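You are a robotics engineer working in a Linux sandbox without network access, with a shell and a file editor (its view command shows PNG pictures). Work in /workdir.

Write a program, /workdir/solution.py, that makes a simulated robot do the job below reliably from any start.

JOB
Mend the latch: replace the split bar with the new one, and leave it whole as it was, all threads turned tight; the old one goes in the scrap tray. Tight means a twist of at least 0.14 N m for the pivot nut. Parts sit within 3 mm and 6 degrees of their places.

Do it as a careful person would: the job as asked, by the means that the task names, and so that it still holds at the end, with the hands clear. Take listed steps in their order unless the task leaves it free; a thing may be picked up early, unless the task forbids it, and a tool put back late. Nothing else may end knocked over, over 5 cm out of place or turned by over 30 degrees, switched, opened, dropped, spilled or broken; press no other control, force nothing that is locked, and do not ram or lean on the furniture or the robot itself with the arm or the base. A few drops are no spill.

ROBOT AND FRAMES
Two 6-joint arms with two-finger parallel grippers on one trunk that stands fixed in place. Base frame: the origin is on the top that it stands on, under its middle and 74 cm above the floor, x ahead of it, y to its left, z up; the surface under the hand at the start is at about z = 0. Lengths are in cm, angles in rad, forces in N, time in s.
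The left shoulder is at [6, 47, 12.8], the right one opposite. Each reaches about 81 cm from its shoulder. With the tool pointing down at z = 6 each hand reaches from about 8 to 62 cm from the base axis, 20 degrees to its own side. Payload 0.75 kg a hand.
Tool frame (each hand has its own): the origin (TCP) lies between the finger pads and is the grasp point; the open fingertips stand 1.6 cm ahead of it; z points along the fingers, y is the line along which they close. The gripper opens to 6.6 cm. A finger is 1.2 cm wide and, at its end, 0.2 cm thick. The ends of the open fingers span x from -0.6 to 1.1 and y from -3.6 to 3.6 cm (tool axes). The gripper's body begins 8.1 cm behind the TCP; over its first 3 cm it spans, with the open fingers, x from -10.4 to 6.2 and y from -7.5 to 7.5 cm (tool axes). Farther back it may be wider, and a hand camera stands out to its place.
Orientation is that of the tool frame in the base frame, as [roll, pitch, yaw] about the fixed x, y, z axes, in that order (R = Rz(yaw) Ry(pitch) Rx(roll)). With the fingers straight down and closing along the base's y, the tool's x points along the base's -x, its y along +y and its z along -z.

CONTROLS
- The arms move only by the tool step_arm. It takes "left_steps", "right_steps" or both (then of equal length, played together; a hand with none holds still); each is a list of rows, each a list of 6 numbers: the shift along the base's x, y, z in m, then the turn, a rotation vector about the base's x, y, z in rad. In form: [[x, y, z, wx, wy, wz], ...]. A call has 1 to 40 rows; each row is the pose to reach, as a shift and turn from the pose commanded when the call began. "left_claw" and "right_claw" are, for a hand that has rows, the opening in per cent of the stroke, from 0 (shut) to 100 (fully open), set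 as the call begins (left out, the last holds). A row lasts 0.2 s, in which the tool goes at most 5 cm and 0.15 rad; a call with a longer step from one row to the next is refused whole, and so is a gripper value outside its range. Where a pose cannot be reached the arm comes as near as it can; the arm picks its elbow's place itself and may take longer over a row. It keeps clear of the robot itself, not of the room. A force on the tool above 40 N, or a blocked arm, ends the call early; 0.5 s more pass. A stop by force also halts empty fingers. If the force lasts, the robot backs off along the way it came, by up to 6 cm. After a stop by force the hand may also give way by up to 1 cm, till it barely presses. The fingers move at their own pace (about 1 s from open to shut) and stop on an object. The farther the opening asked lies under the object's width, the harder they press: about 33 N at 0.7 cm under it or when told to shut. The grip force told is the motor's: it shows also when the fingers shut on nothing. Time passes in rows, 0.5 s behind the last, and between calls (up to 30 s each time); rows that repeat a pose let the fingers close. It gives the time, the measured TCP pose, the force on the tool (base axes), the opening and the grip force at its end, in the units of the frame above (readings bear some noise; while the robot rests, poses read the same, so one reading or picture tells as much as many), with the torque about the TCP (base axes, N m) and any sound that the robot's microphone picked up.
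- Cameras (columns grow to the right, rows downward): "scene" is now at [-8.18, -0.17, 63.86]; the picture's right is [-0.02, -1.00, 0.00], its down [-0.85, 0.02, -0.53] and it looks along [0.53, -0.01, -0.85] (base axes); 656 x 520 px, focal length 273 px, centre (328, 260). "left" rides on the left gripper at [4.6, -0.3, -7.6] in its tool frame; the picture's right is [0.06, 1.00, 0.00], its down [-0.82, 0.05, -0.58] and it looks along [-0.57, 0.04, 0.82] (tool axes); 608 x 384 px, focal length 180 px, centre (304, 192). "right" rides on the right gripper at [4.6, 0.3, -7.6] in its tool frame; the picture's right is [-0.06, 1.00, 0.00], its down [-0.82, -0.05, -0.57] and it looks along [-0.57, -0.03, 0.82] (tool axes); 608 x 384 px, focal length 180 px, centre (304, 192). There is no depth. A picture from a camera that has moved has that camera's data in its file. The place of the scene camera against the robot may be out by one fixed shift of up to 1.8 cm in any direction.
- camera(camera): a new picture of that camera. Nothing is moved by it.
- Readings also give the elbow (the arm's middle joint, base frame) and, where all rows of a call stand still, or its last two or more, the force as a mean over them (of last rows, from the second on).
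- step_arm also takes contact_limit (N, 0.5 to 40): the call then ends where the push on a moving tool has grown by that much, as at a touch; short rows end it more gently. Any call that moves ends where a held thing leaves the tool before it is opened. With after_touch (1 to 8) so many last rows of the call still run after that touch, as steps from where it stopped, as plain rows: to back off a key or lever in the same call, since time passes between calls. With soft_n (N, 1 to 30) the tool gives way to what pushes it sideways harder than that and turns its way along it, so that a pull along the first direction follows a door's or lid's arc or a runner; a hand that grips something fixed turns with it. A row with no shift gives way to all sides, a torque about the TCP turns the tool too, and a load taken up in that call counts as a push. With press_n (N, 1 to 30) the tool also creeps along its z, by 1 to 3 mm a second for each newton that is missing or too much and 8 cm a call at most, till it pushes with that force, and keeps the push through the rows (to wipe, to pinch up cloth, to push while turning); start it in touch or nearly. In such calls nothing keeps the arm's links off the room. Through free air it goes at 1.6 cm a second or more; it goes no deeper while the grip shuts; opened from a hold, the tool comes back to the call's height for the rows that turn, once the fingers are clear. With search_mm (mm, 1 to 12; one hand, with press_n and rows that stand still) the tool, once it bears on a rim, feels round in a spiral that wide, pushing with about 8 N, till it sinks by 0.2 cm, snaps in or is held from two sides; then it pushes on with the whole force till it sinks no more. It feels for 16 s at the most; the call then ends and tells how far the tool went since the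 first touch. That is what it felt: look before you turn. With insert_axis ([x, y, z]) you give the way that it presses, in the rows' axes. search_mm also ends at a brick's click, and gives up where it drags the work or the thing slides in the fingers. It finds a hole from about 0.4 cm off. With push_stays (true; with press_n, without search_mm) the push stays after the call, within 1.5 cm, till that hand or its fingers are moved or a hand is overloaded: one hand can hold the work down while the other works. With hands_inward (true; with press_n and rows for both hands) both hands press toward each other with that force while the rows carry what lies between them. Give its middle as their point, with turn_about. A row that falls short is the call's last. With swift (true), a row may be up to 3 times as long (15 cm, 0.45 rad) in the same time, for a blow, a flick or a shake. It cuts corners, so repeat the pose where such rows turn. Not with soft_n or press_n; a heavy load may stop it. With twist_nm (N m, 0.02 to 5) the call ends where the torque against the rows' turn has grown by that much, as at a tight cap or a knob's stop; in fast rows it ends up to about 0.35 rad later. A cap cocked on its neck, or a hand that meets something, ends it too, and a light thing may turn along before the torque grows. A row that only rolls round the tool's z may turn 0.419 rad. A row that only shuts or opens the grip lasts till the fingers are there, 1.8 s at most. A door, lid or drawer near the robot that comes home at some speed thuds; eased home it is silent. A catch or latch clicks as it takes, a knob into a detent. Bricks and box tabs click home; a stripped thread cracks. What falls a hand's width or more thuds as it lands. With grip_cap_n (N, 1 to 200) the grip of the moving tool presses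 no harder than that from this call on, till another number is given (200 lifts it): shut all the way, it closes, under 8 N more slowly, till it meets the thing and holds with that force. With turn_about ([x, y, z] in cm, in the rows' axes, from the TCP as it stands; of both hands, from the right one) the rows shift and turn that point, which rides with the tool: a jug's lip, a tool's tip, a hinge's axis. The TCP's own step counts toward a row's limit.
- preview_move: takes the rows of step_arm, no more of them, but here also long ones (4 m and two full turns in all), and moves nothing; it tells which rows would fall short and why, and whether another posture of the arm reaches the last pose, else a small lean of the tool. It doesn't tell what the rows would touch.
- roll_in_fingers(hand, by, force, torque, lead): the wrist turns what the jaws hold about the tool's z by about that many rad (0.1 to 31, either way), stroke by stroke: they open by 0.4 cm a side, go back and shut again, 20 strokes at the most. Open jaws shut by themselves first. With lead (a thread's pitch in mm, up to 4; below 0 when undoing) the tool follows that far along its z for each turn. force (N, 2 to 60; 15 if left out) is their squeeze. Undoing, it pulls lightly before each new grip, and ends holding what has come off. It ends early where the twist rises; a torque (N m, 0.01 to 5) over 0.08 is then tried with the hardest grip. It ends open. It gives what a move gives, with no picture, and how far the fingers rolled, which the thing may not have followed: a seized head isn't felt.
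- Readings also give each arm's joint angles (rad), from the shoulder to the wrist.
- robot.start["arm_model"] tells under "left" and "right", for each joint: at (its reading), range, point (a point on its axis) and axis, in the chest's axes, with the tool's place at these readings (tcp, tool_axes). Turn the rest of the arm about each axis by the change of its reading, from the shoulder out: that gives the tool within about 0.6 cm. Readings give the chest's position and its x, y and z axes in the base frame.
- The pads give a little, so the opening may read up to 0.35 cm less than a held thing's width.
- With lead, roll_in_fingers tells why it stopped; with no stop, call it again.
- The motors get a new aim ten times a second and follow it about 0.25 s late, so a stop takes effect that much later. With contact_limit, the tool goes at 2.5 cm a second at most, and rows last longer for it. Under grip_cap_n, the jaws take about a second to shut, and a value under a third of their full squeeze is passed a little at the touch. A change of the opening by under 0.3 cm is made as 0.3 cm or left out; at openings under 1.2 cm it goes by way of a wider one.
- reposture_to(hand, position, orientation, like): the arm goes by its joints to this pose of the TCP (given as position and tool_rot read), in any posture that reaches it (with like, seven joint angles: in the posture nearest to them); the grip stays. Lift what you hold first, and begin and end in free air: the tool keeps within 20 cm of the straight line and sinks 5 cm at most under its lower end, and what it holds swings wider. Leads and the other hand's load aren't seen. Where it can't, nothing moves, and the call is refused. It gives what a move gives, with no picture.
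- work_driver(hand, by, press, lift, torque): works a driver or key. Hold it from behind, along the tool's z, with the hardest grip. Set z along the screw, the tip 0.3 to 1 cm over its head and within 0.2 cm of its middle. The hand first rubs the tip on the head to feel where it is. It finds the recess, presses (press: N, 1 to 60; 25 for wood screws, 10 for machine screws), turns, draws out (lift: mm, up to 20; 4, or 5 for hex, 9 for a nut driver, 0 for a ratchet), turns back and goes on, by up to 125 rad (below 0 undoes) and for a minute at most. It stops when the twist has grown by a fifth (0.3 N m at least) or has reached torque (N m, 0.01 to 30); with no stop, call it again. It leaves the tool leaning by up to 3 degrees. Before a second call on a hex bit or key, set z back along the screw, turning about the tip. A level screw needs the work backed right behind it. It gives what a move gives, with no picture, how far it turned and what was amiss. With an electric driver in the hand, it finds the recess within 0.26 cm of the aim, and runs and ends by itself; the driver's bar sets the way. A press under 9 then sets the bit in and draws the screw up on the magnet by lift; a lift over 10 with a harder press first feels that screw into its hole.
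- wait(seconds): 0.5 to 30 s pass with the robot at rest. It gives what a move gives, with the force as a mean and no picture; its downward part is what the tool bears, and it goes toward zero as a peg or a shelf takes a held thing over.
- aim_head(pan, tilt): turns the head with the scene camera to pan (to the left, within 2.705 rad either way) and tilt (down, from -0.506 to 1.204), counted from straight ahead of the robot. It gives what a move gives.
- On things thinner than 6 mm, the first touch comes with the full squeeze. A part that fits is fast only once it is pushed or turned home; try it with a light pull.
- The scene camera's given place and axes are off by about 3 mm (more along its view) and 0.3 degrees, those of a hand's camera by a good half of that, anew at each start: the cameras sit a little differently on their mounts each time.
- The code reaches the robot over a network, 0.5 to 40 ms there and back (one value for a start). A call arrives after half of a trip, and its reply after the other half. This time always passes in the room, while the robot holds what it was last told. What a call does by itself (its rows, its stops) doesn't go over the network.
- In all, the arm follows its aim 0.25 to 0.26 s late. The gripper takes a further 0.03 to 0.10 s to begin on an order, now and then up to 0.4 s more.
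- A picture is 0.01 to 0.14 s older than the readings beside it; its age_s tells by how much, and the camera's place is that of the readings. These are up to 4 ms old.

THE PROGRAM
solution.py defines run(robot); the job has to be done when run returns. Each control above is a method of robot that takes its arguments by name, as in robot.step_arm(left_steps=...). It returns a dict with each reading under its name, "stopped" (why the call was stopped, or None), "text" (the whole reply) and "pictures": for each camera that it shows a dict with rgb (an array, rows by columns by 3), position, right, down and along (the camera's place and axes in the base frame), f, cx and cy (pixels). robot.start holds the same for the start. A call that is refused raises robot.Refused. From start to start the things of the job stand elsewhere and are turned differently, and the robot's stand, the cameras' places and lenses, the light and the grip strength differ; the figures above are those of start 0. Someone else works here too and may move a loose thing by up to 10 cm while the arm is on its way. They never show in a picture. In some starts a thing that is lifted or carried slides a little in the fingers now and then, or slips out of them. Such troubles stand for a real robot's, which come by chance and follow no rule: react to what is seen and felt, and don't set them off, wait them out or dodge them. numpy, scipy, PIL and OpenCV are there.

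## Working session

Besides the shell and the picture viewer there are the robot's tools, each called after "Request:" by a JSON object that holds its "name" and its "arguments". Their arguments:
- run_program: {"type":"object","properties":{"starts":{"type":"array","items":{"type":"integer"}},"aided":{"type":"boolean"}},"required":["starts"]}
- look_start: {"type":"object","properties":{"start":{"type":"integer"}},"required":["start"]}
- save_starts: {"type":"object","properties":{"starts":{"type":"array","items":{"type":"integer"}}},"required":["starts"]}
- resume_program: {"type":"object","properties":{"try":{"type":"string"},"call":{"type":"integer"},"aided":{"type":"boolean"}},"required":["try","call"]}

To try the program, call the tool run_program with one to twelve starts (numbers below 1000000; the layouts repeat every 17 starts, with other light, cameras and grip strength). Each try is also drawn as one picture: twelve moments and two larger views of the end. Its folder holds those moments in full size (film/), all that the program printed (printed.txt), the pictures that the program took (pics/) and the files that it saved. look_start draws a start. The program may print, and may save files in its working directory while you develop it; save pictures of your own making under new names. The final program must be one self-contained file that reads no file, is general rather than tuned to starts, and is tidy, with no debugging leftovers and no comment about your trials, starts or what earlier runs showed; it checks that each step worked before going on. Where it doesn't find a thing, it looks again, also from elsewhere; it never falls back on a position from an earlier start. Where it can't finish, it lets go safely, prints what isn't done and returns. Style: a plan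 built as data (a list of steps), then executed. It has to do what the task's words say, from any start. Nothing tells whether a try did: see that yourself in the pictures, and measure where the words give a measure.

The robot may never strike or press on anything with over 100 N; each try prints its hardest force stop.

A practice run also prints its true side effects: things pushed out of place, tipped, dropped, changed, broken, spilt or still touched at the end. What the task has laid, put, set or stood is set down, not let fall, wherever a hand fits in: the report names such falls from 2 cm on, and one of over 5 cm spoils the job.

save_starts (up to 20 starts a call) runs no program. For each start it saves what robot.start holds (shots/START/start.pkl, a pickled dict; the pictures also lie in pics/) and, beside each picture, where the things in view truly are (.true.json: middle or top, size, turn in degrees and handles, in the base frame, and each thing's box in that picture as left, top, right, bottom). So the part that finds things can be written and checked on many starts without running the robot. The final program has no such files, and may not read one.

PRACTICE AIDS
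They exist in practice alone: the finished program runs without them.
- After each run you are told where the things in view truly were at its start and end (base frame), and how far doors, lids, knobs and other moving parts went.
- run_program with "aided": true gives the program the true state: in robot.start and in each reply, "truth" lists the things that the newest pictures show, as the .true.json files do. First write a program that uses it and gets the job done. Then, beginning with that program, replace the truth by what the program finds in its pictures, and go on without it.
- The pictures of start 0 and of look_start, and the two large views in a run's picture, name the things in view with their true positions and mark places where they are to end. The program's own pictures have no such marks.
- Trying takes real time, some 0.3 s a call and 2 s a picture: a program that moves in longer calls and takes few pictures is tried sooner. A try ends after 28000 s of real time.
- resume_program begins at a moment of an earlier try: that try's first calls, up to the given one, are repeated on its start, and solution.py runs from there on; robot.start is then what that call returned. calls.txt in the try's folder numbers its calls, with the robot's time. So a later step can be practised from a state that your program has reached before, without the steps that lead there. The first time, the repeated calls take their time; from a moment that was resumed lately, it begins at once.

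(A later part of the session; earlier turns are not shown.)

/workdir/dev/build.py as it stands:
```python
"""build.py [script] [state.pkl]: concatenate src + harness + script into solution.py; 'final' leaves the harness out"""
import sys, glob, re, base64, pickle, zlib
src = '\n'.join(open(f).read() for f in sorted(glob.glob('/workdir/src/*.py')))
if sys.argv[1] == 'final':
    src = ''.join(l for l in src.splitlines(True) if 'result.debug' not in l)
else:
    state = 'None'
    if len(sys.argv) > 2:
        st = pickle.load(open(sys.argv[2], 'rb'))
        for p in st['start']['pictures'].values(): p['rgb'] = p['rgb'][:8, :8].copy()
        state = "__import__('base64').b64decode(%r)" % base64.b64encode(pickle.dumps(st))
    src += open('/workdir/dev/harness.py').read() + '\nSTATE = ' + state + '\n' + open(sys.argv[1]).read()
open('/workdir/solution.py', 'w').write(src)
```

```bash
            if "board" not in self.places:
                found = self.best_match(self.overview(aim), "board")
                if found.support > 0.7:
                    board = flat(*found.pose[:2, 3], 0, heading(found.pose))
                    self.scene_error = pose(-UP * found.pose[2, 3])
                    self.places = {"board": board,
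                                   **{name: board @ SEATS[name] for name in sorted(self.fitted)}}
        if "board" not in self.places:
            raise Mishap("the latch is nowhere to be seen")
        self.locate("tray")
        self.locate("new bar")
EOF
cat > src/f_routes.py <<'EOF'

# ---------------------------------------------------------------- grips and routes

CARRY_HEIGHT = {"old bar": 7.0, "new bar": 7.0, "staple": 5.6, "nut": 5.4}
GAPE = 1.5  # how much wider than a part the fingers open


def bar_grip(along, yaw=-np.pi / 2):
    """A grip this far from the hole; at the default yaw the camera looks along the bar at the hole."""
    return downward(0, -along, 1.85, yaw)


def grips(name, purpose):
    """Tool poses in a part's frame by which to "mount", "unmount" or just "move" it, best first."""
    if name == "nut":
        return [downward(0, 0, 2.3, turn * np.pi / 4) for turn in range(8)]
    if name == "staple":
        return [downward(0, 0, 3.25, yaw) for yaw in (0, np.pi)]
    if purpose == "move":
        return [bar_grip(along, yaw) for along in (13, 16, 8, 19, 5, 22)
                for yaw in (-np.pi / 2, np.pi / 2)]
    return [bar_grip(along) for along in ((1.5,) if purpose == "mount" else (1.5, 4, 5.5, 7))]


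def raised(place, height):
    return shifted(place, UP * max(0, height - place[2, 3]))


class Router:
    """Chooses hands, grips and ways by which the parts can be moved."""

    def __init__(self, bench):
        self.bench = bench

    def crowding(self, points):
        """How far points reach toward the robot itself, or past the latch where tall things stand."""
        local = apply(inverse(self.bench.places["board"]), points)
        depths = [np.minimum(local[:, 0] - 10, local[:, 1] + 34), local[:, 1] - 16,
                  7 - np.hypot(*points[:, :2].T)]
        depths += [16 - np.hypot(*(points - hand.shoulder)[:, :2].T) for hand in self.bench.hands]
        return max(0, np.max(depths))

    def effort(self, hand, name, place, grip):
        """How awkward it is to hold a part so at this place; infinite where it can't be done."""
        tool = place @ grip
        strain = hand.strain(raised(place, CARRY_HEIGHT[name]) @ grip)
        if strain > 1:
            return np.inf
        outside = [(x * (0.7 + 0.25 * rise), y * ((WIDTHS[name] + GAPE) / 2 + 0.3 + 0.4 * rise), 1.6 - rise)
                   for x in (-1, 0, 1) for y in (-1, 1) for rise in (0.4, 1.5, 2.5)]
        room = clearance(apply(tool, outside), self.bench.things(name))
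        trunk = np.hypot(*apply(tool, [(-10.4, 0, 0), (0, 0, 0), (6.2, 0, 0)])[:, :2].T).min()
        return (strain ** 2 + 0.03 * abs(hand.roll(tool))
                + 10 * max(0, 0.6 - room) + 0.3 * max(0, 11 - trunk))

    def takings(self, name, source, purpose):
        """The cost, hand and grip of each way to take a part that lies here."""
        return [(self.effort(hand, name, source, grip) + 0.1 * rank * (name != "nut"), hand, grip)
                for hand in self.bench.hands for rank, grip in enumerate(grips(name, purpose))]

    def best_leg(self, name, source, takings, targets):
        """The cost, hand, grip and target of the easiest way to move a part in one go."""
        best = (np.inf, None, None, None)
        for taking, hand, grip in takings:
            for target in targets if taking < best[0] else ():
                cost = (taking + self.effort(hand, name, target, grip)
                        + 0.15 * abs(hand.roll(target @ grip) - hand.roll(source @ grip))
                        + 0.01 * norm((target @ grip - source @ grip)[:3, 3]))
                if cost < best[0]:
                    best = (cost, hand, grip, target)
        return best

    def free_spots(self, name):
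        """Poses on the bench in front of the latch where a part can be laid, each with a cost."""
        others = self.bench.things(name)
        for x, y, turn in np.ndindex(5, 11, 18):
            place = flat(14 + 3 * x, 4 * y - 20, 0, turn * np.pi / 9) @ inverse(middle(name))
            points = footprint(name, place)
            room = clearance(points, others) if self.crowding(points - (2, 0, 0)) == 0 else 0
            if room > 1.2:
                yield place, 1.5 + max(0, 3 - room)

    def next_leg(self, name, targets, purpose):
        """Hand, grip and target for a part's next move; the target is a stopover if one is needed."""
        source, hand = self.bench.place(name), self.bench.holder(name)
        if hand:
            grip = inverse(hand.hold)
            any_way = [(0, hand, grip)]
            suits = purpose != "mount" or not name.endswith("bar") or (
                norm((grip - bar_grip(1.5))[:2, 3]) < 1.5 and grip[1, 0] > 0)
            direct = any_way if suits else []
        else:
            any_way = self.takings(name, source, "unmount" if name in self.bench.fitted else "move")
            direct = self.takings(name, source, purpose) if purpose == "mount" else any_way
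        best = self.best_leg(name, source, direct, targets)
        for spot, extra in self.free_spots(name) if best[0] > 3 else ():
            cost, *leg = self.best_leg(name, source, any_way, [spot])
            if cost + extra < best[0]:
                if targets:
                    cost += self.best_leg(name, spot, self.takings(name, spot, purpose), targets)[0]
                best = (cost + extra, *leg) if cost + extra < best[0] else best
        if best[0] == np.inf:
            raise Mishap(f"no hand can move the {name} from where it is")
        return best[1:]

    def route(self, hand, goal):
        """Tool poses that carry the held part level to a pose, turning it where there is room."""
        centre = hand.hold @ middle(hand.held)
        corners = apply(hand.hold, MODELS[hand.held].solids[0].corners)
        start, end = hand.tool, goal @ inverse(hand.hold)
        first, last = (start @ centre)[:3, 3], (end @ centre)[:3, 3]

        def cost(path):
            points = np.array([apply(tool, corners) for tool in path])
            return (sum(self.crowding(some) ** 2 + 100 * max(0, hand.strain(tool) - 1)
                        for tool, some in zip(path, points)) + 0.02 * len(path))

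        ways = [[start, end]]
        for x, part in np.ndindex(4, 5):
            via = first + (last - first) * part / 4
            via[0] = 20 + 4.5 * x
            ways.append([start, shifted(start, via - first), shifted(end, via - last), end])
        return min(([tool for a, b in zip(way, way[1:]) for tool in hand.path(a, b, centre[:3, 3], 2.0)]
                    for way in ways), key=cost)
EOF
cat > src/g_skills.py <<'EOF'

# ---------------------------------------------------------------- handling

SWING = 5.7 * DEG  # here the bar is out from under the keeper, and still short of the staple's pin
SWEEP = 2.75  # the wrist turns the nut from this far on one side to as far on the other
STROKE_RISE = 0.11  # how far the nut travels in one such sweep
NUT_FREE = 4.4  # the height of the nut's underside where the thread ends


class Handler(Bench):
    """Taking, carrying, laying and fitting parts."""

    def __init__(self, robot):
        super().__init__(robot)
        self.router = Router(self)

    def look(self, hand):
        """At the latch: learn where the hand and what it holds truly are."""
        picture = hand.picture()
        if not self.sight_board(hand, picture):
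            raise Mishap("the latch board is not in sight")
        if hand.held and not self.sight_held(hand, picture):
            raise Mishap(f"the {hand.held} is not in sight")

    def take(self, hand, name, grip):
        """Look at a part on the way down to it, and shut the fingers on it."""
        self.travel(hand, shifted(self.places[name] @ grip, UP * 6), WIDTHS[name] + GAPE)
        for height, doubt in ((3.5, 1.0), (0, 0.4)):
            if name in self.fitted:
                self.look(hand)
            elif self.sight_part(hand, name, doubt) > 1 + 2.5 * doubt:
                raise Mishap(f"the {name} has moved")
            goal = shifted(self.places[name] @ grip, UP * height)
            if not height and hand.move(goal, contact_limit=20):
                raise Mishap(f"the fingers met something on their way to the {name}")
            hand.settle(goal, 0.25)
        self.grasp(hand, name, grip)

    def grasp(self, hand, name, grip):
        """Shut the fingers, which centres the part between them and squares it to the pads."""
        hand.jaws(0)
        if abs(hand.width - WIDTHS[name]) > 0.4:
            hand.jaws(WIDTHS[name] + GAPE)
            raise Mishap(f"the fingers did not get hold of the {name}")
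        miss = difference(inverse(hand.tool) @ self.places[name] @ grip, np.eye(4))
        hand.held, hand.hold = name, displaced(np.eye(4), miss * (1, 0, 1, 0, 1, 0)) @ inverse(grip)

    def release(self, hand, rise=0.0):
        name = hand.held
        self.places[name], hand.held = self.place(name), None
        hand.jaws(WIDTHS[name] + GAPE)
        if rise and hand.move(shifted(hand.tool, UP * rise)):
            raise Mishap(f"the fingers did not come clear of the {name}")

    def bring(self, hand, place, tolerance):
        """Close in on a pose for the held part."""
        hand.settle(place @ inverse(hand.hold), tolerance)

    def lift(self, hand):
        """Raise the held part straight up to its carrying height, and hold it level."""
        name = hand.held
        rise = CARRY_HEIGHT[name] - self.place(name)[2, 3]
        if rise > 0.5 and hand.move(shifted(hand.tool, UP * rise), stride=0.6):
            raise Mishap(f"the {name} is caught")
        self.fitted.discard(name)
        picture = hand.picture()
        self.sight_board(hand, picture)
        if not self.sight_held(hand, picture):
            raise Mishap(f"the {name} is not in sight")
        place = self.place(name)
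        if apply(place, MODELS[name].corners)[:, 2].min() < CARRY_HEIGHT[name] - 1.3:
            hand.move(flat(*place[:2, 3], CARRY_HEIGHT[name], heading(place)) @ inverse(hand.hold))

    def carry(self, hand, target):
        """Take the held part to above a pose."""
        if hand.follow(self.router.route(hand, raised(target, CARRY_HEIGHT[hand.held]))):
            raise Mishap(f"the {hand.held} did not get through")

    def lay(self, hand, target):
        """Set the held part down, let go, and see how it lies."""
        name = hand.held
        picture = hand.picture()
        self.sight_board(hand, picture)
        self.sight_held(hand, picture)
        self.bring(hand, shifted(target, UP * 3), 0.3)
        for _ in range(2):
            hand.move(shifted(target @ inverse(hand.hold), -UP * 0.9), stride=0.5, contact_limit=8)
            if (hand.tool - target @ inverse(hand.hold))[2, 3] < 0.8:
                break
        else:
            raise Mishap(f"something is in the way of the {name}")
        spot = self.place(name) @ middle(name)
        self.release(hand, 5)
        self.places[name] = flat(*spot[:2, 3], target[2, 3], heading(spot)) @ inverse(middle(name))
        self.sight_part(hand, name, 0.6)

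    def fetch(self, name, targets, purpose):
        """Bring a part to above one of the targets, by a stopover if need be; give hand and target."""
        self.locate(name)
        for _ in range(3):
            hand = self.holder(name)
            if not hand:
                hand, grip, _ = self.router.next_leg(name, targets, purpose)
                self.take(hand, name, grip)
            if name in self.fitted and name == "nut":
                self.unscrew(hand)
            elif name in self.fitted and name.endswith("bar"):
                self.swing(hand, SWING)
            self.lift(hand)
            target = self.router.next_leg(name, targets, purpose)[2]
            self.carry(hand, target)
            if any(target is one for one in targets):
                return hand, target
            self.lay(hand, target)
        raise Mishap(f"the {name} could not be brought to its place")

    def swing(self, hand, angle):
        """Turn the held bar about the stud."""
        for _ in range(5):
            self.look(hand)
            miss = angle - heading(self.on_board(hand.held))
            if abs(miss) < 0.5 * DEG:
                return
            if self.nudge(hand, miss):
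                break
        raise Mishap(f"the {hand.held} does not swing")

    def nudge(self, hand, angle):
        goal = turned(hand.tool, UP * angle, self.places["board"][:3, 3])
        return hand.follow(hand.path(hand.tool, goal, swing=0.02))

    def insert(self, hand, seat, rim, slack):
        """Work the held part down its stud or pins, whose tops stand `rim` above its seat."""
        self.look(hand)
        self.bring(hand, shifted(seat, UP * (rim + 1.2)), 0.5)
        self.look(hand)
        hand.approach(shifted(seat, UP * (rim + 0.45)) @ inverse(hand.hold))
        aim, shoves = hand.tool[2, 3], 0
        while shoves < 7 and aim > (seat @ inverse(hand.hold))[2, 3] - 1.5:
            if hand.tool[2, 3] - aim < 0.27:
                hand.command([[0, 0, -0.125, 0, 0, 0], [0, 0, -0.25, 0, 0, 0]])
                aim -= 0.25
                continue
            self.look(hand)
            miss = (seat - self.place(hand.held))[:3, 3]
            if miss[2] > -slack and norm(miss[:2]) < 0.3:
                return
            hand.shove(miss[:2], 0.7 + 0.12 * shoves)
            shoves += 1
        raise Mishap(f"the {hand.held} does not go on")

    def comes_off(self, hand):
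        """Try the held part with a light pull."""
        height = hand.tool[2, 3]
        for _ in range(3):
            hand.command(np.zeros((5, 6)), press_n=4, insert_axis=[0, 0, 1])
            if hand.tool[2, 3] - height > 0.7:
                return True
            if hand.force[2] < -9:
                break
        return False

    def nut_grip(self, hand, roll, height):
        """The tool's pose on the nut at this height on the stud, with the wrist at this turn."""
        stud = self.places["board"][:3, 3]
        return downward(*stud[:2], height + 2.3, hand.bearing(stud) + roll)

    def regrip(self, hand, roll, height):
        """Let go of the nut, turn the wrist back and take hold again."""
        self.release(hand)
        hand.spin(roll - hand.roll(hand.tool))
        hand.settle(self.nut_grip(hand, roll, height), 0.3)
        grip = grips("nut", "move")[0]
        self.places["nut"] = flat(*self.places["board"][:2, 3], height, heading(hand.tool @ inverse(grip)))
        self.grasp(hand, "nut", grip)

    def unscrew(self, hand):
        """Turn the held nut back, sweep by sweep, till it lifts off."""
        height = self.place("nut")[2, 3]
        for _ in range(14):
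            angle = SWEEP - hand.roll(hand.tool)
            hand.spin(angle)
            height = min(height + STROKE_RISE * angle / (2 * SWEEP), NUT_FREE)
            if height > NUT_FREE - 0.25 and self.comes_off(hand):
                return
            self.regrip(hand, -SWEEP, height)
        raise Mishap("the nut does not come off")

    # After a mishap.

    def put_down(self, hand):
        """Get a part out of the fingers: on a free spot if it can be carried there, else where it is."""
        name = hand.held
        try:
            if name not in self.fitted:
                self.lift(hand)
                spot = self.router.next_leg(name, [], "move")[2]
                self.carry(hand, spot)
                self.lay(hand, spot)
        except Mishap:
            if hand.held and not hand.emptied:
                hand.move(shifted(hand.tool, -UP * hand.tool[2, 3]), stride=0.5, contact_limit=10)
        if hand.held:
            self.release(hand)
            if name not in self.fitted:
                self.forget(name)

    def recover(self, let_go):
        """Note what has slipped away, lay down what is held if so asked, and raise the empty hands."""
        for hand in self.hands:
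            if hand.emptied:
                name = hand.held
                self.release(hand)
                self.forget(name)
            if hand.held and let_go:
                self.put_down(hand)
            if not hand.held and hand.tool[2, 3] < TRAVEL_HEIGHT - 1:
                hand.move(raised(hand.tool, TRAVEL_HEIGHT))
EOF
cat > src/h_plan.py <<'EOF'

# ---------------------------------------------------------------- the job

ASIDE = {"nut": flat(-4.4, 2.4, BOARD_TOP), "staple": flat(-5.4, -17, BOARD_TOP, np.pi / 2)}
TRAY_FLOOR = 0.4
TRAY_HALF = np.array([4.9, 14.9])
AJAR = 2.0 * DEG  # here the bar lies midway between the staple's legs
TIGHT = 0.14  # N m
WRIST_FRICTION = 0.12  # N m


def turnings(name, place):
    """The poses in which a part looks the same as in this one."""
    count = 12 if name == "nut" else 2
    return [place @ flat(0, 0, 0, 2 * np.pi * k / count) for k in range(count)]


class Mender(Handler):
    """The steps of the job. Each checks its result, and can be begun again after a mishap."""

    def put_aside(self, name):
        hand, target = self.fetch(name, turnings(name, self.places["board"] @ ASIDE[name]), "move")
        self.lay(hand, target)

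    def in_tray(self):
        place = inverse(self.places["tray"]) @ self.place("old bar")
        points = footprint("old bar", place, 0)
        return np.all(np.abs(points[:, :2]) < TRAY_HALF + 0.5) and points[:, 2].max() < 2

    def scrap(self):
        self.locate("tray")
        self.locate("old bar")
        if self.holder("old bar") or not self.in_tray():
            bed = flat(0, 0, TRAY_FLOOR)
            targets = [place @ inverse(middle("old bar"))
                       for place in turnings("tray", self.places["tray"] @ bed)]
            hand, target = self.fetch("old bar", targets, "move")
            target = inverse(self.places["tray"]) @ target
            if self.sight_part(hand, "tray") > 4:
                raise Mishap("the tray has moved")
            self.lay(hand, self.places["tray"] @ target)
        if not self.in_tray():
            raise Mishap("the old bar does not lie in the tray")

    def check_seated(self, hand, name, play):
        """Look at a part that was let go on the latch, and make sure that it is in its place."""
        self.sight_part(hand, name, 0.3)
        across, upward = self.unseated(name)
        if across > 0.5:
            self.fitted.discard(name)
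        if across > 0.35 or upward > play:
            raise Mishap(f"the {name} does not sit in its place")

    def fit_bar(self):
        seat = self.places["board"] @ SEATS["new bar"] @ flat(0, 0, 0, SWING)
        hand, _ = self.fetch("new bar", [seat], "mount")
        self.insert(hand, seat, rim=2.5, slack=0.2)
        self.fitted.add("new bar")
        hand.command([[0, 0, 0.5, 0, 0, 0]])
        self.swing(hand, AJAR)
        self.release(hand, 5)
        self.check_seated(hand, "new bar", 0.4)

    def fit_staple(self):
        seats = turnings("staple", self.places["board"] @ SEATS["staple"])
        hand, seat = self.fetch("staple", seats, "mount")
        self.insert(hand, seat, rim=1.25, slack=0.5)
        for force in (24, 30):
            hand.command(np.zeros((15, 6)), press_n=force, insert_axis=[0, 0, -1])
            if hand.heard:
                break
        else:
            if self.comes_off(hand):
                raise Mishap("the staple does not snap home")
        self.fitted.add("staple")
        self.release(hand, 5)
        self.places["staple"] = seat
        self.check_seated(hand, "staple", 0.4)

    def close_latch(self):
        hand = self.holder("new bar")
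        if not hand:
            self.locate("new bar")
            takings = [(self.router.effort(one, "new bar", self.places["new bar"], grip), one, grip)
                       for one in self.hands for grip in (bar_grip(5.5), bar_grip(7))]
            _, hand, grip = min(takings, key=lambda taking: taking[0])
            self.take(hand, "new bar", grip)
        self.swing(hand, 0)
        self.nudge(hand, -1 * DEG)
        self.release(hand, 5)
        self.check_seated(hand, "new bar", 0.4)
        if abs(heading(self.on_board("new bar"))) > 0.8 * DEG:
            raise Mishap("the latch is not closed")

    def start_nut(self):
        tip = flat(*self.places["board"][:2, 3], NUT_FREE)
        hand, _ = self.fetch("nut", turnings("nut", tip), "mount")
        hand.move(self.nut_grip(hand, SWEEP, NUT_FREE + 1.4))
        self.insert(hand, tip @ flat(0, 0, 0, heading(self.place("nut"))), rim=0.3, slack=0.15)
        self.fitted.add("nut")
        hand.spin(-SWEEP - hand.roll(hand.tool), 0.2)
        if self.comes_off(hand):
            self.fitted.discard("nut")
            raise Mishap("the nut does not catch its thread")

    def wind_home(self, hand):
        """Turn the nut on in small steps; tell whether it has come up tight."""
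        twists = []
        while len(twists) < 16 and hand.roll(hand.tool) > -ROLL_LIMIT + 0.04:
            hand.spin(-0.04)
            twists.append(hand.torque[2] - WRIST_FRICTION)
            if twists[-1] > 2.5 * TIGHT:
                return True
        return len(twists) == 16 and np.median(twists[-6:]) > 1.2 * TIGHT

    def tighten_nut(self):
        self.locate("nut")
        if "nut" not in self.fitted:
            self.start_nut()
        hand = self.holder("nut")
        if not hand:
            hand, grip, _ = self.router.next_leg("nut", turnings("nut", self.places["nut"]), "mount")
            self.take(hand, "nut", grip)
        home = SEATS["nut"][2, 3]
        height = np.clip(self.place("nut")[2, 3], home, NUT_FREE - STROKE_RISE)
        for _ in range(12):
            self.regrip(hand, SWEEP, height)
            stopped = hand.spin(-SWEEP - hand.roll(hand.tool), 0.145, twist_nm=0.08)
            height = max(home, height - STROKE_RISE)
            if stopped and self.wind_home(hand):
                break
        else:
            self.start_nut()
            raise Mishap("the nut did not come up tight, and was started anew")
        self.release(hand, 5)
        self.places["nut"] = self.places["board"] @ SEATS["nut"]
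        self.sight_part(hand, "nut", 0.3)
        if self.unseated("nut")[1] > 0.3:
            self.start_nut()
            raise Mishap("the nut was cocked, and was started anew")

    def inspect(self):
        """Look at the latch and into the tray once more, and take the hands away."""
        for name in ("new bar", "staple", "nut", "tray", "old bar"):
            self.locate(name)
        hand, _ = self.close_view((self.places["board"] @ middle("board"))[:2, 3])
        for name in ("staple", "nut", "new bar"):
            self.check_seated(hand, name, 0.4)
        if abs(heading(self.on_board("new bar"))) > 1.0 * DEG:
            self.close_latch()
        for hand in self.hands:
            self.park(hand)


PLAN = [
    ("find the latch, the tray and the new bar", Mender.survey, ()),
    ("unscrew the pivot nut and lay it aside", Mender.put_aside, ("nut",)),
    ("pull the staple off and lay it aside", Mender.put_aside, ("staple",)),
    ("lay the split bar in the scrap tray", Mender.scrap, ()),
    ("set the new bar on the stud", Mender.fit_bar, ()),
    ("press the staple back on", Mender.fit_staple, ()),
    ("close the latch", Mender.close_latch, ()),
    ("start the pivot nut on its thread", Mender.start_nut, ()),
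    ("turn the pivot nut tight", Mender.tighten_nut, ()),
    ("look the work over and take the hands clear", Mender.inspect, ()),
]
ATTEMPTS = 8


def succeeds(mender, action, *arguments):
    try:
        action(mender, *arguments)
        return True
    except (Mishap, mender.robot.Refused) as mishap:
        print("Mishap:", mishap)
        return False


def carry_out(mender, action, arguments):
    """Try a step till it works; every third time, begin again with empty hands."""
    for attempt in range(1, ATTEMPTS + 1):
        if succeeds(mender, action, *arguments):
            return True
        succeeds(mender, Mender.recover, attempt % 3 == 0)
    return False


def run(robot):
    mender = Mender(robot)
    for number, (title, action, arguments) in enumerate(PLAN):
        if not carry_out(mender, action, arguments):
            succeeds(mender, Mender.recover, True)
            for hand in mender.hands:
                succeeds(mender, Mender.park, hand)
            print("Not done:", "; ".join(step[0] for step in PLAN[number:]))
            return
        print("Done:", title)
EOF
python3 - <<'EOF'
p='/workdir/dev/harness.py'; s=open(p).read()
s=s.replace("SPY = Spy(robot); return Mender(SPY)","SPY = Spy(robot); return Mender(SPY)")
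s+='''
def run_plan(robot, state=None, first=0, last=99):
    import traceback
    b = open_bench(robot, state)
    t0 = _time.time()
    for number, (title, action, arguments) in list(enumerate(PLAN))[first:last]:
        ok = carry_out(b, action, arguments)
        print('@@@ step', number, title, 'OK' if ok else 'FAILED', 'calls', SPY.n, 'real %.0f s' % (_time.time() - t0))
        if not ok:
            succeeds(b, Mender.recover, True)
            return
        save_state(b, 'after step %d' % number)
'''
open(p,'w').write(s)
EOF
cat > dev/full.py <<'EOF'
def run(robot):
    run_plan(robot, STATE)
EOF
sed -i 's/def move(b, n, targets, to_latch)/def move(b, n, targets, purpose)/; s/b.router.first_leg(n, targets, to_latch)/b.router.next_leg(n, targets, purpose)/; s/, False)$/, "move")/; s/, True)$/, "mount")/' dev/t7.py && python3 dev/t7.py
```

```text
0 [37.7 18. ] new (31,-12,-86°)
    staple l g-0/0 roll 0.8>-0.5 ->(32,1,-90°) n14 crowd 0.0 strain 0.88 [0.0s 0.1s]
    old bar l g2/-90 roll -0.8>-1.1 ->(17,0,-40°) n15 crowd 0.0 strain 0.00 [1.5s 0.0s] | r g13/90 roll -0.5>-0.7 ->(37,-22,-90°) n16 crowd 0.0 strain 0.00 [0.0s 0.0s]
    new bar r g16/90 roll -0.9>-0.1 ->(20,0,-20°) n11 crowd 0.0 strain 0.00 [0.8s 0.0s] | l g2/-90 roll -0.8>-0.7 ->(39,6,6°) n13 crowd 0.0 strain 0.00 [0.0s 0.0s]
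1 [37.7 18. ] new (15,13,158°)
    staple l g-0/0 roll 0.8>-0.5 ->(32,1,-90°) n14 crowd 0.0 strain 0.88 [0.0s 0.0s]
    old bar l g2/-90 roll -0.8>-0.8 ->(20,0,-20°) n12 crowd 0.0 strain 0.00 [0.6s 0.0s] | r g13/90 roll -0.1>-0.7 ->(37,-22,-90°) n16 crowd 0.0 strain 0.00 [0.0s 0.0s]
    new bar l g2/-90 roll 2.5>-0.7 ->(39,6,6°) n27 crowd 0.0 strain 0.00 [0.0s 0.1s]
2 [37.7 18. ] new (25,13,178°)
    staple l g-0/0 roll 0.8>-0.5 ->(32,1,-90°) n14 crowd 0.0 strain 0.88 [0.0s 0.0s]
    old bar l g2/-90 roll -0.8>-0.7 ->(14,0,-20°) n15 crowd 0.0 strain 0.00 [0.6s 0.0s] | r g13/90 roll -0.2>-0.7 ->(37,-22,-90°) n18 crowd 0.0 strain 0.00 [0.0s 0.1s]
    new bar l g2/-90 roll 2.6>-0.7 ->(39,6,6°) n26 crowd 0.0 strain 0.00 [0.0s 0.1s]
3 [37.7 -2. ] new (16,-16,138°)
    staple r g-0/0 roll -0.6>0.8 ->(32,-19,90°) n14 crowd 0.0 strain 0.00 [0.0s 0.0s]
    old bar r g6/-90 roll -2.4>-0.2 ->(37,-42,90°) n20 crowd 0.0 strain 0.15 [0.0s 0.1s]
    new bar r g2/-90 roll -0.7>-2.4 ->(39,-14,6°) n24 crowd 0.0 strain 0.72 [0.0s 0.1s]
4 [37.7 18. ] new (16,6,5°)
    staple l g-0/0 roll 0.8>-0.5 ->(32,1,-90°) n14 crowd 0.0 strain 0.88 [0.0s 0.0s]
    old bar l g2/-90 roll -0.8>-0.5 ->(26,0,0°) n7 crowd 0.0 strain 0.00 [0.5s 0.0s] | r g13/90 roll 0.3>-0.7 ->(37,-22,-90°) n14 crowd 0.3 strain 0.13 [0.0s 0.1s]
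    new bar l g2/-90 roll -0.3>-0.7 ->(39,6,6°) n12 crowd 0.0 strain 0.00 [0.0s 0.0s]
5 [37.7 18. ] new (17,-0,15°)
    staple l g-0/0 roll 0.8>-0.5 ->(32,1,-90°) n14 crowd 0.0 strain 0.88 [0.0s 0.1s]
    old bar l g2/-90 roll -0.8>-0.6 ->(26,4,0°) n6 crowd 0.0 strain 0.00 [0.7s 0.0s] | r g16/90 roll 0.4>-0.8 ->(37,-22,-90°) n29 crowd 0.0 strain 0.20 [0.0s 0.1s]
    new bar l g2/-90 roll -0.0>-0.7 ->(39,6,6°) n13 crowd 0.0 strain 0.00 [0.0s 0.0s]
6 [37.7 -2. ] new (12,-21,57°)
    staple r g-0/0 roll -0.6>0.8 ->(32,-19,90°) n14 crowd 0.0 strain 0.00 [0.0s 0.0s]
    old bar r g6/-90 roll -2.4>-0.2 ->(37,-42,90°) n20 crowd 0.0 strain 0.16 [0.0s 0.1s]
    new bar r g2/-90 roll -2.2>-2.4 ->(39,-14,6°) n19 crowd 0.0 strain 0.72 [0.0s 0.1s]
7 [37.7 18. ] new (22,11,-178°)
    staple l g-0/0 roll 0.8>-0.5 ->(32,1,-90°) n14 crowd 0.0 strain 0.88 [0.0s 0.0s]
    old bar l g2/-90 roll -0.8>-0.2 ->(14,0,0°) n13 crowd 0.0 strain 0.00 [0.5s 0.0s] | r g13/90 roll 0.1>-0.7 ->(37,-22,-90°) n18 crowd 0.0 strain 0.00 [0.0s 0.1s]
    new bar l g2/-90 roll 2.7>-0.7 ->(39,6,6°) n26 crowd 0.0 strain 0.44 [0.0s 0.1s]
8 [37.7  3. ] new (20,-2,23°)
    staple r g-0/0 roll -0.7>0.7 ->(32,-14,90°) n14 crowd 0.0 strain 0.00 [0.0s 0.0s]
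    old bar r g7/-90 roll -2.4>-0.4 ->(37,-37,90°) n19 crowd 0.0 strain 0.49 [0.0s 0.1s]
    new bar l g2/-90 roll 0.1>-0.5 ->(39,-9,6°) n12 crowd 0.0 strain 0.91 [0.0s 0.0s]
9 [37.7 18. ] new (22,-12,88°)
    staple l g-0/0 roll 0.8>-0.5 ->(32,1,-90°) n14 crowd 0.0 strain 0.88 [0.0s 0.0s]
    old bar l g2/-90 roll -0.8>-1.2 ->(17,4,-40°) n15 crowd 0.0 strain 0.00 [1.3s 0.0s] | r g13/90 roll -0.5>-0.7 ->(37,-22,-90°) n18 crowd 0.0 strain 0.27 [0.0s 0.1s]
    new bar r g13/90 roll 1.9>0.4 ->(23,0,0°) n13 crowd 0.0 strain 0.14 [0.7s 0.1s] | l g2/-90 roll -0.5>-0.7 ->(39,6,6°) n10 crowd 0.0 strain 0.00 [0.0s 0.0s]
10 [37.7  3. ] new (17,-10,34°)
    staple r g-0/0 roll -0.7>0.7 ->(32,-14,90°) n14 crowd 0.0 strain 0.00 [0.0s 0.1s]
    old bar r g7/-90 roll -2.4>-0.4 ->(37,-37,90°) n19 crowd 0.0 strain 0.48 [0.0s 0.1s]
    new bar l g2/-90 roll 0.4>-0.5 ->(39,-9,6°) n14 crowd 0.0 strain 0.91 [0.0s 0.1s]
11 [37.7 18. ] new (34,25,91°)
    staple l g-0/0 roll 0.8>-0.5 ->(32,1,-90°) n14 crowd 0.0 strain 0.87 [0.0s 0.1s]
    old bar l g2/-90 roll -0.8>-1.1 ->(14,0,-40°) n16 crowd 0.0 strain 0.00 [1.2s 0.1s] | r g13/-90 roll 2.6>2.4 ->(35,-16,-87°) n15 crowd 0.9 strain 0.00 [0.0s 0.1s]
    new bar l g2/-90 roll 1.0>-0.7 ->(39,6,6°) n24 crowd 0.0 strain 0.00 [0.0s 0.1s]
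12 [37.7  8. ] new (15,4,33°)
    staple r g-0/0 roll -0.8>0.6 ->(32,-9,90°) n14 crowd 0.0 strain 0.29 [0.0s 0.0s]
    old bar l g2/-90 roll -0.6>-0.2 ->(14,-16,0°) n14 crowd 0.0 strain 0.62 [0.6s 0.0s] | r g13/90 roll 0.2>-0.5 ->(37,-32,-90°) n16 crowd 0.0 strain 0.00 [0.0s 0.1s]
    new bar l g2/-90 roll 0.4>-0.6 ->(39,-4,6°) n15 crowd 0.0 strain 0.43 [0.0s 0.1s]
13 [37.7 18. ] new (18,14,141°)
    staple l g-0/0 roll 0.8>-0.5 ->(32,1,-90°) n14 crowd 0.0 strain 0.87 [0.0s 0.1s]
    old bar l g2/-90 roll -0.8>-0.8 ->(20,0,-20°) n12 crowd 0.0 strain 0.00 [0.7s 0.0s] | r g13/90 roll -0.1>-0.7 ->(37,-22,-90°) n16 crowd 0.0 strain 0.00 [0.0s 0.1s]
    new bar l g2/-90 roll 2.2>-0.7 ->(39,6,6°) n24 crowd 0.0 strain 0.00 [0.0s 0.1s]
14 [37.7 18. ] new (20,4,159°)
    staple l g-0/0 roll 0.8>-0.5 ->(32,1,-90°) n14 crowd 0.0 strain 0.88 [0.0s 0.1s]
    old bar l g2/-90 roll -0.8>-0.7 ->(14,4,-20°) n14 crowd 0.0 strain 0.00 [0.9s 0.1s] | r g13/90 roll -0.2>-0.7 ->(37,-22,-90°) n19 crowd 0.0 strain 0.19 [0.0s 0.1s]
    new bar l g2/-90 roll 2.5>-0.7 ->(39,6,6°) n24 crowd 0.0 strain 0.66 [0.0s 0.1s]
15 [37.7 18. ] new (19,13,36°)
    staple l g-0/0 roll 0.8>-0.5 ->(32,1,-90°) n14 crowd 0.0 strain 0.87 [0.0s 0.1s]
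    old bar l g2/-90 roll -0.7>0.2 ->(14,0,20°) n15 crowd 0.0 strain 0.00 [0.6s 0.0s] | r g13/90 roll 0.5>-0.7 ->(37,-22,-90°) n18 crowd 0.0 strain 0.00 [0.0s 0.1s]
    new bar l g2/-90 roll 0.3>-0.7 ->(39,6,6°) n14 crowd 0.0 strain 0.00 [0.0s 0.0s]
16 [37.7 -2. ] new (17,-6,-142°)
    staple r g-0/0 roll -0.6>0.8 ->(32,-19,90°) n14 crowd 0.0 strain 0.00 [0.0s 0.1s]
    old bar r g6/-90 roll -2.4>-0.2 ->(37,-42,90°) n20 crowd 0.0 strain 0.16 [0.0s 0.1s]
    new bar r g2/-90 roll 1.1>-2.4 ->(39,-14,6°) n32 crowd 0.0 strain 0.72 [0.0s 0.1s]
```

```bash
cd /workdir && python3 dev/build.py dev/full.py && python3 -c "import ast;ast.parse(open('solution.py').read())"
```

```text
(no output)
```

Request:
{"name": "run_program", "arguments": {"starts": [2,3], "aided": true}}

```text
start 2: the program ran to its end; ended at 542 s after 305 calls; force stops 0; side effects: none; picture: runs/022_start2/film.png
truly, at the start (base frame, cm): new bar middle [24.6, 13.2, 2.0], turned 88.0 degrees; latch staple middle [38.3, 2.0, 3.6], turned -90.0 degrees; latch keeper middle [35.0, -6.6, 3.6], turned -90.0 degrees; pivot nut middle [37.7, 18.0, 4.9], turned -90.0 degrees; split bar middle [37.7, 6.0, 4.2], turned -90.0 degrees; latch scrap top [36.7, -22.0, 0.4], turned -90.0 degrees; scrap tray middle [36.7, -22.0, 1.5], turned -90.0 degrees; latch leaflet middle [57.9, 17.4, 13.3], turned -92.0 degrees; front shoe middle [24.4, 47.1, 2.5], turned -90.0 degrees; shoe spring middle [26.3, 52.9, 1.4], turned -90.0 degrees; shoe spring middle [22.5, 52.9, 1.4], turned -90.0 degrees
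truly, at the end (base frame, cm): new bar middle [37.6, 6.1, 4.2], turned -90.0 degrees; latch staple middle [38.3, 2.0, 3.6], turned 90.0 degrees; latch keeper middle [35.0, -6.6, 3.6], turned -90.0 degrees; pivot nut middle [37.7, 18.0, 4.9], turned 8.0 degrees; split bar middle [37.0, -21.8, 2.4], turned -179.0 degrees; latch scrap top [36.7, -22.0, 0.4], turned -90.0 degrees; front shoe middle [24.4, 47.1, 2.5], turned -90.0 degrees; shoe spring middle [22.5, 52.9, 1.4], turned -90.0 degrees; shoe spring middle [26.3, 52.9, 1.4], turned -90.0 degrees; scrap tray middle [36.7, -22.0, 1.5], turned -90.0 degrees; latch leaflet middle [57.9, 17.4, 13.3], turned -92.0 degrees
38.3, 2.0, 3.6] y90.0 t0 nut[37.7, 18.0, 4.9] y8.0 t0 split bar[37.0, -21.8, 2.4] y-179.0 t0
     fit213 board sup 0.99 ext 149 at [37.21 19.03  0.03] yaw -0.1 tilt 0.1 change [-0.03  0.    0.03] [-0.   -0.07 -0.08]
#302 camera left new bar[37.6, 6.1, 4.2] y-90.0 t0 staple[38.3, 2.0, 3.6] y90.0 t0 nut[37.7, 18.0, 4.9] y8.0 t0 split bar[37.0, -21.8, 2.4] y-179.0 t0
     fit214 board sup 0.98 ext 148 at [37.2  19.02  0.  ] yaw 0.0 tilt 0.0 change [-0.   -0.01  0.  ] [-0.   -0.02 -0.  ]
     fit215 staple sup 0.94 ext 64 at [37.76  3.04  2.1 ] yaw 0.4 tilt 0.1 change [ 0.02 -0.01 -0.02] [-0.   -0.    0.03]
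#303 camera left new bar[37.6, 6.1, 4.2] y-90.0 t0 staple[38.3, 2.0, 3.6] y90.0 t0 nut[37.7, 18.0, 4.9] y8.0 t0 split bar[37.0, -21.8, 2.4] y-179.0 t0
     fit216 board sup 0.98 ext 148 at [37.2  19.03  0.01] yaw 0.0 tilt 0.0 change [-0.01 -0.    0.01] [ 0.   -0.02  0.01]
     fit217 nut sup 0.95 ext 21 at [37.18 19.05  3.66] yaw 0.0 tilt 0.0 change [ 0.02 -0.01 -0.01] [-0.   -0.01  0.  ]
#304 camera left new bar[37.6, 6.1, 4.2] y-90.0 t0 staple[38.3, 2.0, 3.6] y90.0 t0 nut[37.7, 18.0, 4.9] y8.0 t0 split bar[37.0, -21.8, 2.4] y-179.0 t0
     fit218 board sup 0.98 ext 148 at [37.2  19.03 -0.01] yaw 0.0 tilt 0.0 change [-0.01  0.   -0.01] [-0.01 -0.03  0.  ]
     fit219 new bar sup 0.81 ext 98 at [37.03  7.08  2.35] yaw -0.0 tilt 0.8 change [ 0.   -0.    0.03] [ 0.05  0.04 -0.06]
     fit220 new bar sup 0.79 ext 103 at [36.96  7.08  2.9 ] yaw -0.2 tilt 1.2 change [-0.07  0.    0.58] [-0.74 -1.24 -0.27]
     fit221 new bar sup 0.53 ext 8 at [37.37  6.46  0.1 ] yaw -179.7 tilt 0.2 change [-0.42  0.84  0.1 ] [-0.16  0.03  0.3 ]
     fit222 new bar sup 0.25 ext 5 at [37.49  7.58  0.02] yaw -0.1 tilt 0.2 change [0.54 0.28 0.02] [-0.06  0.21 -0.13]
     fit223 new bar sup 0.35 ext 7 at [37.45 17.78  0.12] yaw -179.8 tilt 0.5 change [-0.5  -1.48  0.12] [ 0.46 -0.15  0.22]
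     fit224 new bar sup 0.48 ext 6 at [36.77 16.47  0.01] yaw 0.1 tilt 0.1 change [-0.18  0.17  0.01] [-0.06 -0.04  0.07]
     fit225 new bar sup 0.00 ext 0 at [ 44.6  -43.55   0.  ] yaw 12.0 tilt 0.0 change [0. 0. 0.] [0. 0. 0.]
     fit226 new bar sup 0.00 ext 0 at [ 44.6  -43.55   0.  ] yaw -168.0 tilt 0.0 change [0. 0. 0.] [0. 0. 0.]
#305 l t542 12x[-13.39  28.02   4.7   -0.05   0.02   0.9 ]  p [24.24, 34.31, 25.98] r [-3.119, 0.068, -3.129] F [3.0, -2.6, 3.4] T [0.07, -0.07, -0.04] w 6.6 
@@@ step 9 look the work over and take the hands clear OK calls 305 real 565 s
=== state 305 after step 9

start 3: the program ran to its end; ended at 479 s after 290 calls; force stops 0; side effects: none; picture: runs/022_start3/film.png
truly, at the start (base frame, cm): new bar middle [16.0, -16.4, 2.0], turned 48.0 degrees; latch staple middle [38.3, -18.0, 3.6], turned -90.0 degrees; latch keeper middle [35.0, -26.6, 3.6], turned -90.0 degrees; pivot nut middle [37.7, -2.0, 4.9], turned -90.0 degrees; split bar middle [37.7, -14.0, 4.2], turned -90.0 degrees; latch scrap top [36.7, -42.0, 0.4], turned -90.0 degrees; drum clamp plate middle [24.4, 54.8, 2.2], turned -90.0 degrees; setting plate middle [24.4, 60.0, 2.1], turned -90.0 degrees; shoe spring middle [26.3, 32.9, 1.4], turned -90.0 degrees; shoe spring middle [22.5, 32.9, 1.4], turned -90.0 degrees; front shoe middle [24.4, 27.1, 2.5], turned -90.0 degrees; scrap tray middle [36.7, -42.0, 1.5], turned -90.0 degrees
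truly, at the end (base frame, cm): new bar middle [37.7, -13.9, 4.2], turned -90.0 degrees; latch staple middle [38.3, -18.0, 3.6], turned -90.0 degrees; latch keeper middle [35.0, -26.6, 3.6], turned -90.0 degrees; pivot nut middle [37.7, -2.0, 4.9], turned -126.0 degrees; split bar middle [36.7, -41.8, 2.4], turned 0.0 degrees; latch scrap top [36.7, -41.9, 0.4], turned -90.0 degrees; front shoe middle [24.4, 27.1, 2.5], turned -90.0 degrees; shoe spring middle [22.5, 32.9, 1.4], turned -90.0 degrees; shoe spring middle [26.3, 32.9, 1.4], turned -90.0 degrees; scrap tray middle [36.7, -41.9, 1.5], turned -90.0 degrees; drum clamp plate middle [24.4, 54.8, 2.2], turned -90.0 degrees; setting plate middle [24.4, 60.0, 2.1], turned -90.0 degrees
 -1.66  0.01] yaw -0.4 tilt 0.3 change [ 0.07 -0.01  0.02] [-0.02  0.26 -0.14]
#281 r t468 3x[ 0.24 -0.51 -3.74 -0.    0.01 -0.  ] {'contact_limit': 20} p [37.89, -9.07, 3.92] r [-3.109, -0.028, 1.519] F [0.1, 1.3, 5.7] T [-0.11, -0.11, -0.07] w 4.23 
#282 r t469 1x[0. 0. 0. 0. 0. 0.] {'right_claw': 0.0} p [38.13, -9.11, 3.91] r [-3.114, -0.033, 1.518] F [-1.7, -1.0, 3.6] T [-0.01, -0.24, -0.02] w 2.73 
#283 camera right new bar[38.5, -13.9, 4.2] y-87.0 t0 staple[38.3, -18.0, 3.6] y-90.0 t0 nut[37.7, -2.0, 4.9] y-126.0 t0 split bar[36.7, -41.8, 2.4] y0.0 t0
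     fit138 board sup 0.95 ext 133 at [38.34 -1.65 -0.02] yaw -0.3 tilt 0.1 change [-0.01 -0.   -0.02] [-0.03  0.09 -0.08]
     fit139 new bar sup 0.92 ext 91 at [ 39.03 -13.52   2.22] yaw 3.2 tilt 0.3 change [0.   0.16 0.09] [-0.   -0.9  -1.82]
#284 r t471 4x[-0.68  0.38  1.02  0.01 -0.01 -0.06]  p [37.73, -9.11, 3.92] r [-3.112, -0.026, 1.464] F [6.0, 5.5, 1.3] T [-0.01, 0.03, 0.17] w 2.73 
#285 camera right new bar[37.8, -13.9, 4.2] y-90.0 t0 staple[38.3, -18.0, 3.6] y-90.0 t0 nut[37.7, -2.0, 4.9] y-126.0 t0 split bar[36.7, -41.8, 2.4] y0.0 t0
     fit140 board sup 0.96 ext 147 at [38.32 -1.67  0.02] yaw -0.2 tilt 0.1 change [-0.03 -0.02  0.02] [-0.   -0.11 -0.01]
     fit141 new bar sup 0.92 ext 89 at [ 38.36 -13.58   2.16] yaw -0.0 tilt 0.4 change [-0.06 -0.    0.05] [-0.07  0.37  0.15]
#286 r t472 2x[-0.13  0.01 -0.   -0.    0.   -0.02]  p [37.66, -9.11, 3.92] r [-3.117, -0.033, 1.456] F [7.2, 6.3, 1.0] T [-0.09, 0.11, 0.4] w 2.73 
#287 r t473 1x[0. 0. 0. 0. 0. 0.] {'right_claw': 65.15151515151516} p [37.14, -9.05, 3.93] r [-3.106, -0.023, 1.45] F [-0.2, 0.6, -0.5] T [-0.04, 0.04, 0.08] w 4.32 
#288 r t474 4x[ 0.15  0.09  5.41  0.01 -0.01  0.  ]  p [37.18, -9.05, 8.59] r [-3.105, -0.021, 1.45] F [1.2, 0.3, -2.9] T [0.12, -0.03, 0.05] w 4.32 
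#289 camera right new bar[37.7, -13.9, 4.2] y-90.0 t0 staple[38.3, -18.0, 3.6] y-90.0 t0 nut[37.7, -2.0, 4.9] y-126.0 t0 split bar[36.7, -41.8, 2.4] y0.0 t0
     fit142 board sup 0.96 ext 176 at [38.34 -1.64 -0.01] yaw -0.1 tilt 0.0 change [ 0.01  0.01 -0.01] [-0.    0.01  0.15]
     fit143 new bar sup 0.93 ext 92 at [ 38.24 -13.55   2.2 ] yaw -0.5 tilt 0.7 change [-0.07  0.1   0.07] [0.04 0.01 0.05]
#290 r t479 19x[-13.83 -27.89  15.45  -0.02  -0.06   1.62]  p [23.79, -36.32, 25.79] r [3.121, -0.023, 3.063] F [2.9, 3.1, 2.0] T [0.1, -0.04, -0.07] w 4.32 
@@@ step 9 look the work over and take the hands clear OK calls 290 real 478 s
=== state 290 after step 9
```

```bash
cd /workdir && cat > dev/s.sh <<'EOF'
#!/bin/bash
# summary of runs
for d in "$@"; do for r in runs/$d*; do echo "== $r"; grep -hE "^Mishap|@@@|heard|Traceback|Error|^Not done|stopped in row.*(blocked|above|40)" $r/printed.txt | sed -E 's/^(#[0-9]+) .*(heard[^]]*)\]/\1 \2/; s/^@@@ step ([0-9]) .* (OK|FAILED) calls ([0-9]+) real ([0-9]+) s/[\1 \2 #\3 \4s]/' | cut -c1-170 | tr '\n' ' '; echo; done; done
EOF
chmod +x dev/s.sh; dev/s.sh 022; du -sh runs; df -h /workdir | tail -1
```

```text
== runs/022_start2
[0 OK #8 22s] Mishap: the fingers did not get hold of the nut [1 OK #80 117s] #88 heard: pop' [2 OK #96 137s] [3 OK #134 207s] [4 OK #176 266s] Mishap: the staple has moved #212 heard: snap' [5 OK #215 325s] [6 OK #228 341s] [7 OK #252 395s] [8 OK #293 543s] Mishap: the left hand did not get back [9 OK #305 565s] 
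== runs/022_start3
[0 OK #8 17s] [1 OK #70 107s] #77 heard: pop' [2 OK #86 131s] [3 OK #111 162s] [4 OK #150 215s] #176 heard: snap' [5 OK #179 253s] [6 OK #192 267s] [7 OK #219 310s] [8 OK #270 441s] [9 OK #290 478s] 
651M	runs
/dev/vda        252G  2.1G   80G   3% /
```

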